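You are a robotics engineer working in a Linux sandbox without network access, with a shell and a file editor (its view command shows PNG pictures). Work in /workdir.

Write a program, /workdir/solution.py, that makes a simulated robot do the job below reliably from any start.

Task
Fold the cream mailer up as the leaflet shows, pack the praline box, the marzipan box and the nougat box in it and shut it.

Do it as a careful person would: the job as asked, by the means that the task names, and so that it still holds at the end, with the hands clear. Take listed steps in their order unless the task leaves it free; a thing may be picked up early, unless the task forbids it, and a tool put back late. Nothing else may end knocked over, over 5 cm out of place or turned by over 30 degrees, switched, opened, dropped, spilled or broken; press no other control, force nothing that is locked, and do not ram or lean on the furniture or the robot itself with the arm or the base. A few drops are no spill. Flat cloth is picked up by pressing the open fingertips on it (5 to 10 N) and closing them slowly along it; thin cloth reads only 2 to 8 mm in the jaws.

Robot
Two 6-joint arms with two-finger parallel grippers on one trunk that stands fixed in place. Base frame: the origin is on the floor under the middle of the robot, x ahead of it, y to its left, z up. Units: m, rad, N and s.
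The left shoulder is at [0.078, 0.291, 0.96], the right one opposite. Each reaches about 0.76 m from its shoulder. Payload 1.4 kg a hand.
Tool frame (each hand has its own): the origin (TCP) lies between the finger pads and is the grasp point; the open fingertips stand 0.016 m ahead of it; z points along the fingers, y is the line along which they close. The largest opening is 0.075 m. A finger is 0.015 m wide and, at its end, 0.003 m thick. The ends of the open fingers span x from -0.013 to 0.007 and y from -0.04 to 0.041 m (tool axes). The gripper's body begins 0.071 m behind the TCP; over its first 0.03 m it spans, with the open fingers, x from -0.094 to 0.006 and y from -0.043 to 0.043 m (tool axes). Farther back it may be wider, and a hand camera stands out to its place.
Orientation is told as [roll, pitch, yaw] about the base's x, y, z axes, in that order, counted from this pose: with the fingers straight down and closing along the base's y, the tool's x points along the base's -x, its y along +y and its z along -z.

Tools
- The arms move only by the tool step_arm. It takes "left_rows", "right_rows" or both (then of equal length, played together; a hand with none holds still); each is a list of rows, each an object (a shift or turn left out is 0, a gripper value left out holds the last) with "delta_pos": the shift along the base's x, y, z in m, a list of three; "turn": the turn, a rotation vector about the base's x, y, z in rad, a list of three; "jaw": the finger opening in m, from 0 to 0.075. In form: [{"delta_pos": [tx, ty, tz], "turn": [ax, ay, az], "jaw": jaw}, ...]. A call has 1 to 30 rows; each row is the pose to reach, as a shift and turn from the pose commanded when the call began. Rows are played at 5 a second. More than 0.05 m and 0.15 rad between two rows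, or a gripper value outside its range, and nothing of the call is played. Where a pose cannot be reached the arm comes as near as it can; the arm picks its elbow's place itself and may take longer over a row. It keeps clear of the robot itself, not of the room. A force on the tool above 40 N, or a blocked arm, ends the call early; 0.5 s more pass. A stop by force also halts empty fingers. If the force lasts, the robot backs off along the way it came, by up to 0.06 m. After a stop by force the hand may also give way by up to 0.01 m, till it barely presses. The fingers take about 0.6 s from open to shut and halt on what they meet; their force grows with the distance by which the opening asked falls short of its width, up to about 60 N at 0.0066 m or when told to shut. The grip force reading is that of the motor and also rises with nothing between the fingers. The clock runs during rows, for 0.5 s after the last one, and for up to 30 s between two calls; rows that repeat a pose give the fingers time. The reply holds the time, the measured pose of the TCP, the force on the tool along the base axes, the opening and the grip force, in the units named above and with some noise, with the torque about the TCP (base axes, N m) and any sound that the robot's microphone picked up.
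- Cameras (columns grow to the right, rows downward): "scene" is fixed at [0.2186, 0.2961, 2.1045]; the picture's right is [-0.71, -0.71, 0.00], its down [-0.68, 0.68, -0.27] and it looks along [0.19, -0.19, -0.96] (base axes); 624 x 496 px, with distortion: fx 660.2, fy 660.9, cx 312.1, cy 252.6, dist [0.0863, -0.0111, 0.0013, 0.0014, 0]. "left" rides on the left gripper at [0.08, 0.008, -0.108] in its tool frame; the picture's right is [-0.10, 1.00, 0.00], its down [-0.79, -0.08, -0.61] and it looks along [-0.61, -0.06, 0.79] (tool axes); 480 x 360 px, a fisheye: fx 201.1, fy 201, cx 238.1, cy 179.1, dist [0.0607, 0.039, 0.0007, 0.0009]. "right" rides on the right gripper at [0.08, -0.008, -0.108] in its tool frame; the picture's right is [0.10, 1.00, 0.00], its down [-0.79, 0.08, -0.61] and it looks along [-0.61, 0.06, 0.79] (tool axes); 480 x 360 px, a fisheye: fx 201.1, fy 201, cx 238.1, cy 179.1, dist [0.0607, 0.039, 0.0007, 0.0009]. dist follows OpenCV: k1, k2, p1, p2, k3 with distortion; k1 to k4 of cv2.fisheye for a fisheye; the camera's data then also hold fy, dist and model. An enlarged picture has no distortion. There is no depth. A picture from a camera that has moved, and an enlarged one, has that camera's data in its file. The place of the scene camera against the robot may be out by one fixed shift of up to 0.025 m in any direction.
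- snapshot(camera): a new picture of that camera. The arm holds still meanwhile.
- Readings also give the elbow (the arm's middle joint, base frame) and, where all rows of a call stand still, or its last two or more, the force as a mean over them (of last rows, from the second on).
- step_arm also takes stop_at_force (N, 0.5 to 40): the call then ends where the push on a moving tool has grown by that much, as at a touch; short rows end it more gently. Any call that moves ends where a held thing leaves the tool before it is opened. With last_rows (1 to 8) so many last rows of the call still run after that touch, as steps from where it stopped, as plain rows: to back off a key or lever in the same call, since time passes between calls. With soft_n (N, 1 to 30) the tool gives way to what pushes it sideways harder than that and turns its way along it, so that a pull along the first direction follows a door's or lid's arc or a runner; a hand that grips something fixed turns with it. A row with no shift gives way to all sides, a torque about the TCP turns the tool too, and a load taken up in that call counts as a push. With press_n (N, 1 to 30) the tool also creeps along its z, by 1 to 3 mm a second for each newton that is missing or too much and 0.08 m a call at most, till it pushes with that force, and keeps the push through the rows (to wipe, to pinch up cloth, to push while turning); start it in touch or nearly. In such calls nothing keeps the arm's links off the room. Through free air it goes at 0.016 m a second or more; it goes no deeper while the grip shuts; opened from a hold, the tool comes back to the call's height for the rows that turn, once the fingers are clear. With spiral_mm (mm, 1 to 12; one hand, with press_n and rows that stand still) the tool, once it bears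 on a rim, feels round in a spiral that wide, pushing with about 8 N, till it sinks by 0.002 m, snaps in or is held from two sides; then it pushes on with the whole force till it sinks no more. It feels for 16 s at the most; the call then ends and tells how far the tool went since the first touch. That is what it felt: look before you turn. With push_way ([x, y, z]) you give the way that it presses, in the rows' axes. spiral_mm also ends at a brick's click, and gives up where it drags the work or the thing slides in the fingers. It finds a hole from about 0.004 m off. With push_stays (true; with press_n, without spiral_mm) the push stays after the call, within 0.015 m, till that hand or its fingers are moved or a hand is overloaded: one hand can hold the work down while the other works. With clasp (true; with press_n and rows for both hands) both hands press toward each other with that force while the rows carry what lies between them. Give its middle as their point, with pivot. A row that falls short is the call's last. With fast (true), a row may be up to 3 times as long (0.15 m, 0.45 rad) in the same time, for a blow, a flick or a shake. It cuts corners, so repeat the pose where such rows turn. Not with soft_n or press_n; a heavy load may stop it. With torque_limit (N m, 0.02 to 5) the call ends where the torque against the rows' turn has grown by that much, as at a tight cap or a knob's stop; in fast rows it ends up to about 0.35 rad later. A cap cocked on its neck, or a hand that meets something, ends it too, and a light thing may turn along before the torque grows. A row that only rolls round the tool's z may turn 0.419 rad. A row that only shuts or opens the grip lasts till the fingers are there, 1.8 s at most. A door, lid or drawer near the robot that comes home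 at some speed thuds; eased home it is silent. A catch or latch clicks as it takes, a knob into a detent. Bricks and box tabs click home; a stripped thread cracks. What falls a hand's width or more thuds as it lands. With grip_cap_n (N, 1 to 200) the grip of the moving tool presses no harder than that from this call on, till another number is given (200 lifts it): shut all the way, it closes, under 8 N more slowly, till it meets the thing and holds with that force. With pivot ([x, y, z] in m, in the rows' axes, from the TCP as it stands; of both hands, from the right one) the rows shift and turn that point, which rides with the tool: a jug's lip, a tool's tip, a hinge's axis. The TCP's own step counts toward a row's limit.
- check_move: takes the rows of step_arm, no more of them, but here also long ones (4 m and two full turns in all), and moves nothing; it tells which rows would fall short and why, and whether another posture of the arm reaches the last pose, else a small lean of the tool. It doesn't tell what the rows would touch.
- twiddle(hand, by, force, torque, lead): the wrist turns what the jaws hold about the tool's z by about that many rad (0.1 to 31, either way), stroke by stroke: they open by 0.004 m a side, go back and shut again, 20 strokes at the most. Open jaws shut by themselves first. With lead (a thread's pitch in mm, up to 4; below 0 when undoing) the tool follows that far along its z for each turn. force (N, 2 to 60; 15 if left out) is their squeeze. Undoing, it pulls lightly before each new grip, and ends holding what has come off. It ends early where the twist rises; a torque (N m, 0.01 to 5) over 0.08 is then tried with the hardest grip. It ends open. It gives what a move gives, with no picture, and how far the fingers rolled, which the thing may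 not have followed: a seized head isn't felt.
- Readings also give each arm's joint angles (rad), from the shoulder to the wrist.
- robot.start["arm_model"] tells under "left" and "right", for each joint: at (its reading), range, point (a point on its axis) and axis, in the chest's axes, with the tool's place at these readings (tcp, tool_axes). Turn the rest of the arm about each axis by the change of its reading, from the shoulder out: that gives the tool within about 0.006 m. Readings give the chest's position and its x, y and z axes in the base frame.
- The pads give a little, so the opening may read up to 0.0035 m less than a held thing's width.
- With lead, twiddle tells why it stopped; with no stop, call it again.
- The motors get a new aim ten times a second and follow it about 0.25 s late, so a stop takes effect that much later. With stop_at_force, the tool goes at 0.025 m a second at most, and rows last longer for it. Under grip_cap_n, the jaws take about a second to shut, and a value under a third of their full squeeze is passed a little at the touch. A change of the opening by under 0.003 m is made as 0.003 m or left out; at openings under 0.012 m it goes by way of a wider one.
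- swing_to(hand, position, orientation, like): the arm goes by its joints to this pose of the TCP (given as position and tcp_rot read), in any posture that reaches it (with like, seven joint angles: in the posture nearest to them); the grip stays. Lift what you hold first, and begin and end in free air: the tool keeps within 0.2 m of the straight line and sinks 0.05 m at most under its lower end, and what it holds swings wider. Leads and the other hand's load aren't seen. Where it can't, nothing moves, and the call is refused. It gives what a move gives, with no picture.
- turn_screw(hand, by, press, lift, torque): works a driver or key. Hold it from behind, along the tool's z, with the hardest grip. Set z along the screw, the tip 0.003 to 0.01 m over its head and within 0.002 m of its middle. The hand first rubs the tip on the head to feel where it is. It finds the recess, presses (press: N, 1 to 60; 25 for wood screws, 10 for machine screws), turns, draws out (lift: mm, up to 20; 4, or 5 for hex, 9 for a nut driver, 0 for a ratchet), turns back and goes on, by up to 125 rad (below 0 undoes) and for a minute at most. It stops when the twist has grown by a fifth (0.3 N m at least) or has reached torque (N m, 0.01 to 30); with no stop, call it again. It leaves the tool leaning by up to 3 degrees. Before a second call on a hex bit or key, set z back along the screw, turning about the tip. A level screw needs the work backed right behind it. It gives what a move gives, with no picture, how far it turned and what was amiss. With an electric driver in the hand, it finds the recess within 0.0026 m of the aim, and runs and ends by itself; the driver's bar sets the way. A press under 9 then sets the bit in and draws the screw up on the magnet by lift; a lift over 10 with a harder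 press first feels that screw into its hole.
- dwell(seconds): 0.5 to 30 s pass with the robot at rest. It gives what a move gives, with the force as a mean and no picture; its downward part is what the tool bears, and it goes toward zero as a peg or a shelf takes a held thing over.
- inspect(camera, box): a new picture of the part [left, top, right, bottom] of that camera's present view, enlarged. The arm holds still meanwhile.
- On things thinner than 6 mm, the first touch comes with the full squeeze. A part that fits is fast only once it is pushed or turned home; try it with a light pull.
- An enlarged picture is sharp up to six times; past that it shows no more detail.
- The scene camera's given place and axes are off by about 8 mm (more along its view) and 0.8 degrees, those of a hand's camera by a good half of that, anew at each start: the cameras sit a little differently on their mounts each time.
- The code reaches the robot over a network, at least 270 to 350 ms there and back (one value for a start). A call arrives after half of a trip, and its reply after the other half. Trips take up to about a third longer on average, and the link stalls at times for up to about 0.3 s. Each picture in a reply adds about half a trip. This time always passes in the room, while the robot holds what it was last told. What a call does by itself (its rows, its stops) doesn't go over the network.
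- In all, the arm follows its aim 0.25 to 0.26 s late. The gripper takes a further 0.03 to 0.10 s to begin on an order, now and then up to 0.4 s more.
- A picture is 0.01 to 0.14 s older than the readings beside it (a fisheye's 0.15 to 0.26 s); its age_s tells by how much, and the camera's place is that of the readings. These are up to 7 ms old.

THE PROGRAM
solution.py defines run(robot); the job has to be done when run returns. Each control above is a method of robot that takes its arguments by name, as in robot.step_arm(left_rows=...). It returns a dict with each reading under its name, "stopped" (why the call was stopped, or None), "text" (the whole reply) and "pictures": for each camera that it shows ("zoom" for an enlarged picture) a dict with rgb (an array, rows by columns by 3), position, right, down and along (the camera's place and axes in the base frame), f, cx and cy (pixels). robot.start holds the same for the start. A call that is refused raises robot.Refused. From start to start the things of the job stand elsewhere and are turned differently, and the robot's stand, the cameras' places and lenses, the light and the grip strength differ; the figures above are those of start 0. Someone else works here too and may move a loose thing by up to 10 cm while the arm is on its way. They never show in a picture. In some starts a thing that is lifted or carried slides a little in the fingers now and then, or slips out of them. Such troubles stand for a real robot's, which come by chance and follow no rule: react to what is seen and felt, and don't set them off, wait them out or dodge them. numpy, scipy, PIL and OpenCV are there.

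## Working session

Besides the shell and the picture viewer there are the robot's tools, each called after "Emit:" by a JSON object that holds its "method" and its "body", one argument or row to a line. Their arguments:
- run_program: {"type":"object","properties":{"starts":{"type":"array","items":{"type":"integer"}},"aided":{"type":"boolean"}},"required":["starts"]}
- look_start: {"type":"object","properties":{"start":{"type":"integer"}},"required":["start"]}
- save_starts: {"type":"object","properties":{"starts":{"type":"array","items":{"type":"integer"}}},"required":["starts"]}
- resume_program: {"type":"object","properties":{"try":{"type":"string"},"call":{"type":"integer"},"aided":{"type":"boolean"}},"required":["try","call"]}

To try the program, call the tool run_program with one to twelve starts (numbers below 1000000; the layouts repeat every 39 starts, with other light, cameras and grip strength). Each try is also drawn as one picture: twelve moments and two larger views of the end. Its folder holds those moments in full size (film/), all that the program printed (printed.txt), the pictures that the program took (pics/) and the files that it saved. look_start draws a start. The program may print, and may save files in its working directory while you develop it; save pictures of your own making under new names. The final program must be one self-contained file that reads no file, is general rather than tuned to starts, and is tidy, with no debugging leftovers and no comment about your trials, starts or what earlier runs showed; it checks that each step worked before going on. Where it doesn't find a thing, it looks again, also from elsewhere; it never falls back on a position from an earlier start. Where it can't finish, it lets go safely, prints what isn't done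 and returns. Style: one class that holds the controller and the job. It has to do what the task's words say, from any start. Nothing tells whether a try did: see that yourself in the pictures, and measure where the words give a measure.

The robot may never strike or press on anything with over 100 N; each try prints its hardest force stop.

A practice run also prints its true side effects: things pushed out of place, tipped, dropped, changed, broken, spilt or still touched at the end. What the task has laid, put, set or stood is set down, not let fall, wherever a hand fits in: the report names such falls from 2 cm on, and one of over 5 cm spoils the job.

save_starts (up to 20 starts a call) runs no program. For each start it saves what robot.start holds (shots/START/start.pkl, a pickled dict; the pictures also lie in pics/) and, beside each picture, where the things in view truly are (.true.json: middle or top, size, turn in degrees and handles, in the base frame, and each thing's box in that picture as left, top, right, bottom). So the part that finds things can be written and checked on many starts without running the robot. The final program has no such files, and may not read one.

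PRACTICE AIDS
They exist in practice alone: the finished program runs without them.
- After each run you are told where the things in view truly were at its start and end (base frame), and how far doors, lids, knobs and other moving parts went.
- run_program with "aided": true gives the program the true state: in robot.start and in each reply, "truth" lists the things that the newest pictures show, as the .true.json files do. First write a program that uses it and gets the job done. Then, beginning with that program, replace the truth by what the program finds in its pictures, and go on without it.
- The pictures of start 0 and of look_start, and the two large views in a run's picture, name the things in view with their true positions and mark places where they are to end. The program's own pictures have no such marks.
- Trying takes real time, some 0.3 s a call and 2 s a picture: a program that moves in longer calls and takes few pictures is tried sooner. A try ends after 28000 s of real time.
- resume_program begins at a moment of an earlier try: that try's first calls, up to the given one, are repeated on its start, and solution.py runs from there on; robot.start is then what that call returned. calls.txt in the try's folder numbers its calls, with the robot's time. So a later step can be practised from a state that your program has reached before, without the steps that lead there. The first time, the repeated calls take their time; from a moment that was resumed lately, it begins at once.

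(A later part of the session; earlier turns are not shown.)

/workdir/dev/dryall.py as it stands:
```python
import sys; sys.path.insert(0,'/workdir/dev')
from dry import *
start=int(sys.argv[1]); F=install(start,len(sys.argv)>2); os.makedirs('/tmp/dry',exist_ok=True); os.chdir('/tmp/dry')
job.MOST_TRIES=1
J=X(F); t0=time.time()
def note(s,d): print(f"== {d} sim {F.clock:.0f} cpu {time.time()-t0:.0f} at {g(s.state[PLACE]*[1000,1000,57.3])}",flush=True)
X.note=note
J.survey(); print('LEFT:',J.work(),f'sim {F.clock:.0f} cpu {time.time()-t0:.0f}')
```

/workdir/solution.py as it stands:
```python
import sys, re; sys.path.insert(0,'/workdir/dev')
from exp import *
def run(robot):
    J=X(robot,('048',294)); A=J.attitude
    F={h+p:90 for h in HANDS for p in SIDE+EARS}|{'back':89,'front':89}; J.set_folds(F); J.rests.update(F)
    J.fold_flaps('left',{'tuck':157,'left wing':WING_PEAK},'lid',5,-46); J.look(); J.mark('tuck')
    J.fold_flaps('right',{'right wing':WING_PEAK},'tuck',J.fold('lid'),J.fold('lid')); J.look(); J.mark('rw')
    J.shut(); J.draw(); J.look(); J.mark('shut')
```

```bash
cd /workdir; wc -l dev/job.py dev/exp.py dev/dry.py dev/dryall.py; sed -n 1,520p dev/job.py
```

```text
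  2071 dev/job.py
   114 dev/exp.py
   100 dev/dry.py
     8 dev/dryall.py
  2293 total
"""Fold the mailer as its leaflet shows, pack the three treat boxes and shut it."""
from collections import Counter
from itertools import product

import cv2
import numpy as np
from scipy.spatial import cKDTree
from scipy.spatial.transform import Rotation, Slerp

HANDS = ("left", "right")
TABLE = 0.72
UP = np.array([0.0, 0.0, 1.0])
TIP = np.array([0.0, 0.0, 0.016])
DOWNWARD = np.diag([-1.0, 1.0, -1.0])
JOINTS = [0, 1, 3, 4, 5, 6]
STIFFNESS = np.array([80.0, 80.0, 80.0, 12.0, 10.0, 10.0])
FRICTION_LAG = np.array([4.0, 13.0, 8.0, 10.0, 9.0, 7.0]) * 1e-3
UNSEEN_GIVE = np.array([0.0, 0.0, 0.0, 0.01, 0.01, 0.01])
HALF_CARD = 0.0015
OTHER = {"left": "right", "right": "left"}
SIGN = {"left": -1, "right": 1}
SIDE = (" outer", " top", " inner")
EARS = (" front ear", " back ear")
OPEN = 0.03
FLOOR_SPOTS = sorted(product((0, -30, 30, -60, 60), (0, -22, 22, -42, 42)), key=lambda spot: np.hypot(*spot))
HOLD_WAYS = sorted(product((0, -30, 30, -60, 60, -90, 90, -120, 120), (0, 12, -12, 23, -23, 33, -33), (0, -10, -20, -30, 10)),
                   key=lambda way: np.hypot(*way[1:]))
# Rolling a side up: its three creases' angles, the finger's distance down the inner wall, the hand's lean.
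SIDE_ROLL = ((14, 3, 3, 47, 55), (40, 8, 8, 46, 50), (65, 8, 8, 44, 44), (90, 12, 8, 42, 35), (90, 44, 13, 42, 24),
             (90, 74, 14, 42, 12), (90, 86, 30, 42, 6), (90, 90, 50, 43, 2), (90, 88, 72, 45, 0))
ELASTIC = 11.0
KEPT = 0.6
SLIP = 0.45
YIELD = 18.0
EAR_PEAK = 156.0
WING_UP = 92.0
FRONT_PEAK = 114.0
# Leading the back wall over: its angle, and those of the lid, the wing and the ears that the table bends.
BACK_COURSE = ((35, 0, 25, 0), (70, 0, 5, 0), (100, 0, 0, 0), (134, -34, -8, 0), (162, -62, -15, -75))
# The lid's flaps: the least angle at which each goes into the box, and how far it is swung over.
FLAPS = {"tuck": (68, 164), "left wing": (83, 165), "right wing": (83, 165)}
MOST_TRIES = 6
HOOK = 28.0
TREATS = {"praline box": (0.020, 0.037, 0.0095), "marzipan box": (0.020, 0.038, 0.0085), "nougat box": (0.019, 0.036, 0.0085)}
SLOT = {"praline box": -46, "marzipan box": 46, "nougat box": 0}
GENTLE = 10.0
BOARD = 0.01
# Ways to look at something: distance, lean back, lean outward, turn about the fingers.
PARKS = [(0.26, 12, 38), (0.28, 0, 32), (0.28, 26, 44)]
SURVEY_WAYS = [(0.17, 8, 8, 0), (0.13, 15, 20, 70), (0.13, 25, -10, -35), (0.14, 15, 45, 0)]
LOOKOUTS = [("left", 0.36, 0.2, 12), ("left", 0.38, 0.08, 22), ("left", 0.38, 0.36, 22), ("right", 0.36, -0.18, 15)]
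SEARCH_SPOTS = [(0.47, -0.22), (0.36, -0.24), (0.58, -0.2), (0.45, -0.05), (0.47, -0.36), (0.42, 0.12)]

g=lambda v:','.join(f'{x:.0f}' for x in v)


def turn(vector):
    return cv2.Rodrigues(np.asarray(vector, float))[0]


def turn_of(matrix):
    return Rotation.from_matrix(matrix).as_rotvec()


def unit(vector):
    return vector / np.linalg.norm(vector, axis=-1, keepdims=True)


def wrapped(angle):
    return (angle + np.pi) % (2 * np.pi) - np.pi


def sind(angle):
    return np.sin(np.radians(angle))


def cosd(angle):
    return np.cos(np.radians(angle))


def make_panels():
    """The blank in mm, u to the right and v toward the lid: parent, hinge point, hinge axis, outline."""
    def whole(half):
        return half + [(-u, v) for u, v in half[::-1]]

    notch = [(11 * cosd(a), -117.8 + 11 * sind(a)) for a in (0, 30, 60)]
    tuck = [(73.5, 221.2), (73.5, 258.4), (71.8, 266.6), (67, 273.9), (59.6, 278.8), (51.3, 280.4)]
    ear = [(85, 57.8), (133.1, 57.8), (137.2, 62), (137.2, 100), (111.7, 114.3), (85, 115.6)]
    outer = [(88.3, 54.3), (95, 56), (153, 56), (153, -56), (95, -56), (88.3, -54.3)]
    top = [(151.3, 52), (158.1, 52), (158.1, -52), (151.3, -52)]
    inner = [(158.1, 51.6), (221.7, 48.6), (221.7, -48.6), (158.1, -51.6)]
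    wing = [(77, 120.6), (85.7, 121.8), (95, 125.2), (105.2, 131.6), (115.6, 141.5), (125, 153),
            (132.9, 165.3), (132.9, 197.3), (77, 217.3)]
    panels = {
        "floor": (None, (0, 0), (1, 0), whole([(88.3, -54), (88.3, 54)])),
        "front": ("floor", (0, -54), (-1, 0), whole([(86.7, -54), (86.7, -117.8)] + notch)),
        "back": ("floor", (0, 54), (1, 0), whole([(86.7, 54), (86.7, 118)])),
        "lid": ("back", (0, 117.4), (1, 0), whole([(78.7, 117.4), (78.7, 222.8)])),
        "tuck": ("lid", (0, 221.2), (1, 0), whole(tuck)),
    }
    for s, side in ((1, "right"), (-1, "left")):
        for name, parent, hinge, outline, flip in (
                ("front ear", "front", 85, ear, -1), ("back ear", "back", 85, ear, 1),
                ("outer", "floor", 88.3, outer, 1), ("top", side + " outer", 151.3, top, 1),
                ("inner", side + " top", 158.1, inner, 1), ("wing", "lid", 77, wing, 1)):
            panels[side + " " + name] = (parent, (s * hinge, 0), (0, -s), [(s * u, flip * v) for u, v in outline])
    return panels


def outer_edge(name):
    """The way out from a panel's crease, how far its outer edge lies that way, and the crease's point behind its middle."""
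    _, hinge, axis, outline = PANELS[name]
    out = np.array([-axis[1], axis[0], 0.0])
    far = (np.array(outline) - hinge) @ out[:2]
    return out, far.max(), np.r_[np.array(outline)[far == far.max()].mean(0), 0] - far.max() * out


def raster(outlines, holes=()):
    mask = np.zeros((960, 1040), np.uint8)
    for value, shapes in ((1, outlines), (0, holes)):
        for shape in shapes:
            cv2.fillPoly(mask, [np.int32((np.array(shape) + [260, 160]) * 32)], value, shift=4)
    return mask


def look_up(table, uv, *index):
    row = np.clip(uv[..., 1] * 2000 + 320.5, 0, 959).astype(int)
    col = np.clip(uv[..., 0] * 2000 + 520.5, 0, 1039).astype(int)
    return table[index + (row, col)]


def covered(mask, uv, *index):
    return look_up(mask, uv, *index) > 0


def make_hand():
    """Points on the shut hand in its own axes, and the side to which each moves as the fingers open."""
    points = []
    for z in (16, 11, 5, -1, -8, -15, -23, -32, -42, -53):
        back = np.interp(z, (-54, -49, -40, -21, 16), (-96, -75, -57, -39, -7))
        thick = np.interp(z, (-64, -40, -11, 16), (24, 18.6, 6.6, 2))
        points += [(x, s * y, z, s) for x in np.linspace(back, 6.5, 3 + int(-back / 11)) for s in (1, -1) for y in (0, thick)]
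    points += [(x, y, z, 0) for x in np.linspace(-96, 6, 8) for y in np.linspace(-46, 46, 7) for z in (-60, -72, -85)
               if z != -72 or abs(y) == 46 or x in (-96, 6)]
    points += [(-44 + 29 * cosd(a), 29 * sind(a), z, 0) for a in range(0, 360, 45) for z in range(-100, -170, -16)]
    points += [(x, 0, -125, 0) for x in range(-10, 70, 12)]
    points += [(85 + x, y, -115 + z, 0) for x in (-18, 18) for y in (-22, 0, 22) for z in (-18, 0, 18)]
    points = np.array(points)
    return points[:, :3] / 1000, np.outer(points[:, 3], (0, 0.5, 0))


def make_edges():
    """Points along the cut edges and the creases: panel, whether on a crease, place, direction along and out of the panel."""
    found = []
    for k, outline in [(k, PANELS[name][3]) for k, name in enumerate(NAMES)] + [(0, slot) for slot in SLOTS]:
        corners = np.array(outline, float) / 1000
        for a, b in zip(corners, np.roll(corners, -1, 0)):
            along, count = unit(b - a), round(np.linalg.norm(b - a) / 0.0035)
            for i in range(count):
                point = a + (b - a) * (i + 0.5) / count
                for out in (along[::-1] * (1, -1), along[::-1] * (-1, 1)):
                    crease = k > 0 and abs((point - HINGES[k, :2]) @ out) < 1e-6 and out @ outer_edge(NAMES[k])[0][:2] < -0.99
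                    if crease or covered(BLANK, point - 0.0012 * out) and not covered(BLANK, point + 0.0009 * out):
                        found.append((k, crease, *point, 0, *along, 0, *out, 0))
    found = np.array(found)
    return found[:, 0].astype(int), found[:, 1] > 0, found[:, 2:5], found[:, 5:8], found[:, 8:]


PANELS = make_panels()
NAMES = list(PANELS)
SLOTS = [[(a * u, b * v) for u, v in ((80.6, 17), (85.6, 17), (85.6, 40.2), (80.6, 40.2))]
         for a in (1, -1) for b in (1, -1)]
HINGES = np.array([np.r_[PANELS[name][1], 0] / 1000 for name in NAMES])
AXES = np.array([np.r_[PANELS[name][2], 0.0] for name in NAMES])
SPRING = np.array([2.4e-3 * np.ptp(np.array(PANELS[name][3]) @ PANELS[name][2]) for name in NAMES])
MASKS = np.array([raster([PANELS[name][3]]) for name in NAMES])
BLANK = raster([PANELS[name][3] for name in NAMES], SLOTS)
GAPS = np.array([np.uint8(np.minimum(cv2.distanceTransform(1 - mask, cv2.DIST_L2, 5), 255)) for mask in MASKS])
HAND, HAND_SIDE = make_hand()
BALL = unit(np.array([p for p in np.ndindex(3, 3, 3) if p.count(1) in (0, 2)]) - 1.0)
PLATFORM = (np.array([-0.1, 0.0, 0.5]), 0.0, np.array([0.262, 0.6, 0.367]))
EDGE_PANEL, EDGE_CREASE, EDGE_POINT, EDGE_ALONG, EDGE_OUT = make_edges()
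PARENTS = np.array([0] + [NAMES.index(PANELS[name][0]) for name in NAMES[1:]])

# What is estimated: each arm's errors (joint offsets, shift and tilt of its base, twist of its camera,
# and the small turn and shift that differ from pose to pose), the mailer's place and each crease's angle.
ARM = {"left": slice(0, 21), "right": slice(21, 42)}
ARM_SPREAD = np.array([0.012, 0.02, 0.02, 0.05, 0.02, 0.06] + [0.007] * 3 + [0.012] * 3 + [0.004] * 3
                      + [0.003] * 3 + [0.001] * 3)
PLACE = slice(42, 45)
FOLD = slice(45, 45 + len(NAMES))
CARRIES = np.eye(len(NAMES), dtype=bool)
for child in range(len(NAMES) - 1, 0, -1):
    CARRIES[PARENTS[child]] |= CARRIES[child]


def project(view, points):
    local = (points - view["place"]) @ view["axes"]
    x, y, z = np.moveaxis(local, -1, 0)
    k = view.get("dist")
    if view.get("model") == "fisheye":
        r = np.hypot(x, y) + 1e-12
        t = np.arctan2(r, z)
        gain = t * (1 + k[0] * t ** 2 + k[1] * t ** 4 + k[2] * t ** 6 + k[3] * t ** 8) / r
        x, y = x * gain, y * gain
    else:
        x, y = x / np.maximum(z, 1e-3), y / np.maximum(z, 1e-3)
        if k is not None:
            r2 = np.minimum(x * x + y * y, 2.0)
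            gain = 1 + k[0] * r2 + k[1] * r2 ** 2 + k[4] * r2 ** 3
            x, y = (x * gain + 2 * k[2] * x * y + k[3] * (r2 + 2 * x * x),
                    y * gain + k[2] * (r2 + 2 * y * y) + 2 * k[3] * x * y)
    return np.stack([view["f"] * x + view["cx"], view.get("fy", view["f"]) * y + view["cy"]], -1)


def sample(image, pixels):
    grid = np.ascontiguousarray(pixels, np.float32).reshape(len(pixels), -1, 2)
    values = cv2.remap(image, grid, None, cv2.INTER_LINEAR, borderMode=cv2.BORDER_REPLICATE)
    return values.reshape(pixels.shape[:-1] + image.shape[2:])


class Setback(Exception):
    """A step cannot go on as planned."""


class MailerJob:
    def __init__(self, robot):
        self.robot = robot
        self.reading = robot.start
        self.state = np.zeros(FOLD.stop)
        self.cov = np.diag(np.r_[ARM_SPREAD, ARM_SPREAD, 1.0, 1.0, 1.0, np.full(len(NAMES), 1e-4)] ** 2)
        self.chain, self.mount, self.lens = {}, {}, {}
        self.sent, self.last, self.jaw, self.trim = {}, {}, {}, {}
        self.blocks = {"platform": PLATFORM}
        self.rests = dict.fromkeys(NAMES, 0.0)
        self.held, self.carried = {}, None
        self.table_edge = 0.31
        self.wood = {}
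        self.latched, self.packed, self.clicks = set(), set(), 0
        self.seen = np.zeros(len(NAMES))
        self.lag = {hand: np.array([FRICTION_LAG, FRICTION_LAG]) for hand in HANDS}
        for hand in HANDS:
            self.learn_arm(hand)
            self.resync(hand)

    # ---- the arms ----

    def learn_arm(self, hand):
        start = self.robot.start
        model, picture = start["arm_model"][hand], start["pictures"][hand]
        chest = np.array(start["chest position"])
        self.chain[hand] = dict(
            at=np.array(model["at"])[JOINTS], limits=np.array(model["range"])[JOINTS],
            points=np.array(model["point"])[JOINTS] + chest, axes=unit(np.array(model["axis"])[JOINTS]),
            tcp=np.array(model["tcp"]) + chest, tool=turn(turn_of(np.array(model["tool_axes"]).T)),
            rest=np.array([0.6 if hand == "left" else -0.6, 0.5, 1.2, 0.8, 1.57, 0.0]))
        place, axes = self.read_pose(hand)
        camera = np.c_[picture["right"], picture["down"], picture["along"]]
        self.mount[hand] = self.lens[hand] = (axes.T @ (picture["position"] - place), turn(turn_of(axes.T @ camera)))

    def read_pose(self, hand):
        axes = Rotation.from_euler("xyz", self.reading[hand + "_tcp_rot"]).as_matrix() @ DOWNWARD
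        return np.array(self.reading[hand + "_position"]), axes

    def read_joints(self, hand):
        guess = np.array(self.reading[hand + "_joint angles"])[JOINTS]
        return self.inverse(hand, *self.read_pose(hand), guess)[0]

    def forward(self, hand, q):
        chain = self.chain[hand]
        rot, shift, points, axes = np.eye(3), np.zeros(3), [], []
        for point, axis, angle in zip(chain["points"], chain["axes"], q - chain["at"]):
            points.append(rot @ point + shift)
            axes.append(rot @ axis)
            rot = rot @ turn(axis * angle)
            shift = points[-1] - rot @ point
        return rot @ chain["tcp"] + shift, rot @ chain["tool"], np.array(points), np.array(axes)

    def inverse(self, hand, place, axes, q):
        limits = self.chain[hand]["limits"]
        for _ in range(40):
            here, rot, points, hinges = self.forward(hand, q)
            error = np.r_[place - here, 0.2 * cv2.Rodrigues(axes @ rot.T)[0].ravel()]
            if np.abs(error).max() < 1e-5:
                break
            jac = np.r_[np.cross(hinges, here - points).T, 0.2 * hinges.T]
            step = jac.T @ np.linalg.solve(jac @ jac.T + 1e-5 * np.eye(6), error)
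            q = np.clip(q + step * min(1, 0.4 / np.abs(step).max()), limits[:, 0] - 0.1, limits[:, 1] + 0.1)
        return q, np.linalg.norm(error)

    def sag(self, hand, q):
        """How far the wrist hangs under the hand's weight without its motors telling."""
        place, axes, points, hinges = self.forward(hand, q)
        return UNSEEN_GIVE * (np.cross(hinges, place + axes @ (-0.03, 0, -0.12) - points) @ (-11 * UP))

    def true_pose(self, hand, q, state=None):
        errors = (self.state if state is None else state)[ARM[hand]]
        place, axes = self.forward(hand, q + errors[:6] + self.sag(hand, q))[:2]
        base, tilt = self.chain[hand]["points"][0], turn(errors[9:12])
        tip = base + tilt @ (place + axes @ TIP - base) + errors[6:9] + errors[18:]
        axes = turn(errors[15:18]) @ tilt @ axes
        return tip - axes @ TIP, axes

    def joints_for(self, hand, place, axes, guess):
        """The readings at which the tool truly has this pose, and whether the arm gets there."""
        errors, limits = self.state[ARM[hand]], self.chain[hand]["limits"]
        base, tilt = self.chain[hand]["points"][0], turn(errors[9:12])
        tip = base + tilt.T @ (place + axes @ TIP - errors[6:9] - errors[18:] - base)
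        axes = tilt.T @ turn(-errors[15:18]) @ axes
        q, miss = self.inverse(hand, tip - axes @ TIP, axes, guess + errors[:6])
        q = q - errors[:6] - self.sag(hand, q)
        return q, miss < 1e-3 and (q > limits[:, 0] + 0.02).all() and (q < limits[:, 1] - 0.02).all()

    def pose(self, hand):
        return self.true_pose(hand, self.read_joints(hand))

    def resync(self, hand):
        self.sent[hand] = self.read_pose(hand)
        self.last[hand] = dict(q=self.read_joints(hand), jaw=self.reading[hand + "_width"], at=TIP, load=np.zeros(6),
                               way=np.zeros(6))
        self.jaw[hand], self.trim[hand] = self.last[hand]["jaw"], np.zeros(6)

    def plan(self, hand, aims, pace):
        """Rows of joint readings that lead through the aims: straight lines, or by the joints for a swing."""
        rows = [self.last[hand]]
        for aim in aims:
            old = rows[-1]
            place, axes = self.true_pose(hand, old["q"])
            at, load, jaw = aim.get("at", TIP), aim.get("load", np.zeros(6)), aim.get("jaw", old["jaw"])
            start = place + axes @ at
            end, twist = aim.get("point", start), turn_of(aim.get("axes", axes) @ axes.T)
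            step = aim.get("pace", pace) / 1000
            count = max(np.linalg.norm(end - start) / step, np.linalg.norm(twist) / min(0.11, 0.03 + 4 * step),
                        np.linalg.norm((load - old["load"])[:3]) / 3, aim.get("rows", 1))
            if aim.get("swing"):
                goal = self.reach(hand, end - aim["axes"] @ at, aim["axes"], self.chain[hand]["rest"])
                count = max(count, np.abs(goal - old["q"]) @ (14, 14, 10, 5, 5, 3) / 1.5, np.abs(goal - old["q"]).max() * 10)
            count = int(np.ceil(count - 1e-6))
            parts = np.arange(1, count + 1) / count
            if aim is aims[-1] and np.linalg.norm(end - start) / count > 0.007:
                parts = np.r_[parts[:-1], 1 - 0.4 / count, 1 - 0.12 / count, 1]
            for part in parts:
                if aim.get("swing"):
                    q = old["q"] + part * (goal - old["q"])
                else:
                    rot = turn(twist * part) @ axes
                    q = self.reach(hand, start + (end - start) * part - rot @ at, rot, rows[-1]["q"])
                rows.append(dict(q=q, at=at, load=old["load"] + (load - old["load"]) * part, folds=aim.get("folds", {}),
                                 jaw=old["jaw"] + (jaw - old["jaw"]) * part if aim.get("ease") else jaw,
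                                 way=np.clip(rows[-1]["way"] + (q - rows[-1]["q"]) / 0.0015, -1, 1)))
        return rows

    def reach(self, hand, place, axes, guess):
        q, possible = self.joints_for(hand, place, axes, guess)
        if not possible:
            raise Setback(f"the {hand} hand cannot reach {np.round(place, 3)} {np.round(q, 2)}")
        return q

    def leverage(self, hand, row):
        """How the row's tool point shifts and turns with each joint."""
        place, axes, points, hinges = self.forward(hand, row["q"])
        return np.c_[np.cross(hinges, place + axes @ row["at"] - points), hinges]

    def command(self, hand, row):
        """The pose to ask for so that the soft joints come to the row's readings and push with its load."""
        lag = row["way"] * np.where(row["way"] > 0, *self.lag[hand])
        give = self.leverage(hand, row) @ row["load"] / STIFFNESS
        q = row["q"] + give / max(1, np.abs(give).max() / 0.15) + lag + self.trim[hand]
        limits = self.chain[hand]["limits"]
        return self.forward(hand, np.clip(q, limits[:, 0] + 0.01, limits[:, 1] - 0.01))[:2]

    def force(self, hand):
        """The force that the tool exerts, from how far the joints stay behind their command."""
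        row, q = self.last[hand], self.read_joints(hand)
        behind = self.inverse(hand, *self.sent[hand], q)[0] - q - row["way"] * np.where(row["way"] > 0, *self.lag[hand])
        weight = 1 / FRICTION_LAG
        return np.linalg.lstsq(self.leverage(hand, dict(row, q=q))[:, :3] * (weight / STIFFNESS)[:, None], behind * weight)[0]

    def move(self, ways, pace=30, trimmed=False, cap=200):
        """Play each hand's aims; pace is the longest step of a row in mm, cap the hardest grip in N."""
        plans = {hand: self.plan(hand, aims, pace) for hand, aims in ways.items()}
        length, poses, steps = max(map(len, plans.values())), dict(self.sent), []
        for hand, rows in plans.items():
            rows += rows[-1:] * (length - len(rows))
            self.trim[hand] = self.trim[hand] * trimmed
        for i in range(1, length):
            before, poses = poses, {hand: self.command(hand, rows[i]) for hand, rows in plans.items()}
            gaps = {hand: (poses[hand][0] - before[hand][0], turn_of(poses[hand][1] @ before[hand][1].T)) for hand in plans}
            parts = 1 + int(max(max(np.linalg.norm(shift) / 0.046, np.linalg.norm(twist) / 0.14) for shift, twist in gaps.values()))
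            for part in np.arange(1, parts + 1) / parts:
                steps.append({hand: (before[hand][0] + part * shift, turn(part * twist) @ before[hand][1], plans[hand][i])
                              for hand, (shift, twist) in gaps.items()})
        steps.append(steps[-1])
        for first in range(0, len(steps), 30):
            self.play(steps[first:first + 30], cap)

    def travel(self, ways):
        """Move through free air, and learn from where the joints come to rest how much they stick."""
        before = {hand: self.last[hand]["q"] for hand in ways}
        self.move(ways)
        for hand in ways:
            row = self.last[hand]
            short = (row["q"] - self.read_joints(hand)) * row["way"]
            for j in np.flatnonzero(((row["q"] - before[hand]) * row["way"] > 0.04) & (np.abs(row["way"]) == 1)):
                shares = (0.4, 0.2) if row["way"][j] > 0 else (0.2, 0.4)
                self.lag[hand][:, j] = np.clip(self.lag[hand][:, j] + np.multiply(shares, np.clip(short[j], -0.01, 0.01)), 0, 0.03)

    def correct(self, hand, firm=None):
        """Trim the commands by what the joints fall short, except along a firm contact. Gives the miss in mm."""
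        row = self.last[hand]
        short, lever = row["q"] - self.read_joints(hand), self.leverage(hand, row)[:, :3]
        if firm is not None:
            torque = lever @ firm
            short -= torque / STIFFNESS * (torque @ short) / (torque @ (torque / STIFFNESS))
        self.trim[hand] = np.clip(self.trim[hand] + short, -3 / STIFFNESS - 0.01, 3 / STIFFNESS + 0.01)
        return np.linalg.norm(short @ lever) * 1000

    def steer(self, hand, aims, chunk=3, pace=8, within=2.0, tries=3, trimmed=False, cap=200):
        """Lead one hand through the aims in short stretches, correcting it by its readings."""
        for first in range(0, len(aims), chunk):
            stretch = aims[first:first + chunk]
            partner = {OTHER[hand]: [aim["partner"] for aim in stretch]} if "partner" in stretch[0] else {}
            self.move({hand: stretch} | partner, pace, trimmed or first > 0, cap)
            miss = self.correct(hand, stretch[-1].get("firm"))
        for _ in range(tries):
            if miss < within:
                break
            self.move({hand: [dict(aims[-1], swing=False, rows=1)]}, pace, True, cap)
            miss = self.correct(hand, aims[-1].get("firm"))

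    def play(self, steps, cap):
        calls = {}
        for hand in steps[0]:
            (origin, basis), calls[hand + "_rows"] = self.sent[hand], []
            for place, axes, row in (step[hand] for step in steps):
                order = dict(delta_pos=(place - origin).tolist(), turn=turn_of(axes @ basis.T).tolist())
                if abs(row["jaw"] - self.jaw[hand]) >= 0.003:
                    order["jaw"] = self.jaw[hand] = float(row["jaw"])
                calls[hand + "_rows"].append(order)
                self.sent[hand], self.last[hand] = (place, axes), dict(row, folds={})
                self.set_folds(row.get("folds", {}))
        self.reading = self.robot.step_arm(**calls, grip_cap_n=GENTLE if self.carried else cap)
        self.clicks += self.reading["text"].count("click")
        halted = [hand for hand in HANDS if self.reading["stopped"] or f"{hand} hand out of reach" in self.reading["text"]]
        for hand in halted:
            self.resync(hand)
        if halted:
            raise Setback(self.reading["stopped"] or f"the {halted[0]} hand fell short")

    # ---- the mailer's own frame: mm, u to its right, v toward its lid, heights above the table ----

    def fold(self, name):
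        return np.degrees(self.state[FOLD][NAMES.index(name)])

    def set_folds(self, folds):
        for name, angle in folds.items():
            self.state[FOLD][NAMES.index(name)] = np.radians(angle)

    def basis(self):
        return turn(UP * self.state[PLACE][2])

    def world(self, point):
        return np.r_[self.state[PLACE][:2], TABLE] + self.basis() @ point / 1000

    def local(self, point):
        return (point - np.r_[self.state[PLACE][:2], TABLE]) @ self.basis() * 1000

    @staticmethod
    def attitude(heading=0.0, lean_u=0.0, lean_v=0.0):
        """Fingers down with the camera in front, turned by the heading, then the wrist leant toward u and v."""
        down = np.array([[0.0, -1.0, 0.0], [-1.0, 0.0, 0.0], [0.0, 0.0, -1.0]])
        return turn(np.radians([-lean_v, lean_u, 0])) @ turn(UP * np.radians(heading)) @ down

    def aim(self, point, axes=None, jaw=None, force=(0, 0, 0), torque=(0, 0, 0), at=(0, 0, 16), **more):
        """A waypoint: the tool's point `at` is to be at this point and exert this force and torque."""
        basis = self.basis()
        more.update(point=self.world(point), at=np.array(at) / 1000, load=np.r_[basis @ force, basis @ torque])
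        if axes is not None:
            more["axes"] = basis @ axes
        if "firm" in more:
            more["firm"] = basis @ more["firm"]
        if jaw is not None:
            more["jaw"] = jaw / 1000
        return more

    # ---- seeing ----

    def frames(self, state=None):
        """Rotation and shift that carry each panel from the flat drawing to where it is."""
        state = self.state if state is None else state
        x, y, yaw = state[PLACE]
        rots, shifts = [turn(UP * yaw)], [np.array([x, y, TABLE + HALF_CARD])]
        for name, angle in zip(NAMES[1:], state[FOLD][1:]):
            parent, hinge, axis, _ = PANELS[name]
            k, hinge, fold = NAMES.index(parent), np.r_[hinge, 0] / 1000, turn(np.r_[axis, 0] * angle)
            rots.append(rots[k] @ fold)
            shifts.append(shifts[k] + rots[k] @ (hinge - fold @ hinge))
        return np.array(rots), np.array(shifts)

    def make_view(self, camera, picture):
        view = dict(picture, hand=camera if camera in HANDS else None, place=np.array(picture["position"]),
                    axes=turn(turn_of(np.c_[picture["right"], picture["down"], picture["along"]])))
        view["smooth"] = cv2.GaussianBlur(picture["rgb"].astype(np.float32), (0, 0), 0.7)
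        if view["hand"]:
            axes = view["axes"] @ self.mount[camera][1].T
            view["q"] = self.inverse(camera, view["place"] - axes @ self.mount[camera][0], axes, self.last[camera]["q"])[0]
            view["jaw"] = self.reading[camera + "_width"]
            self.pose_view(view)
        return view

    def pose_view(self, view):
        view["place"], view["axes"] = self.camera_pose(view, self.state)
        view["free"] = self.unhidden(view)

    def unhidden(self, view):
        """The pixels of a hand's camera that neither the lens's rim nor an arm takes up."""
        free = np.zeros(view["rgb"].shape[:2], np.uint8)
        cv2.circle(free, (int(view["cx"]), int(view["cy"])), int(1.2 * view["f"]), 1, -1)
        for hand in HANDS:
            points = self.body(hand, view["q"] if hand == view["hand"] else self.read_joints(hand), self.reading[hand + "_width"])
```

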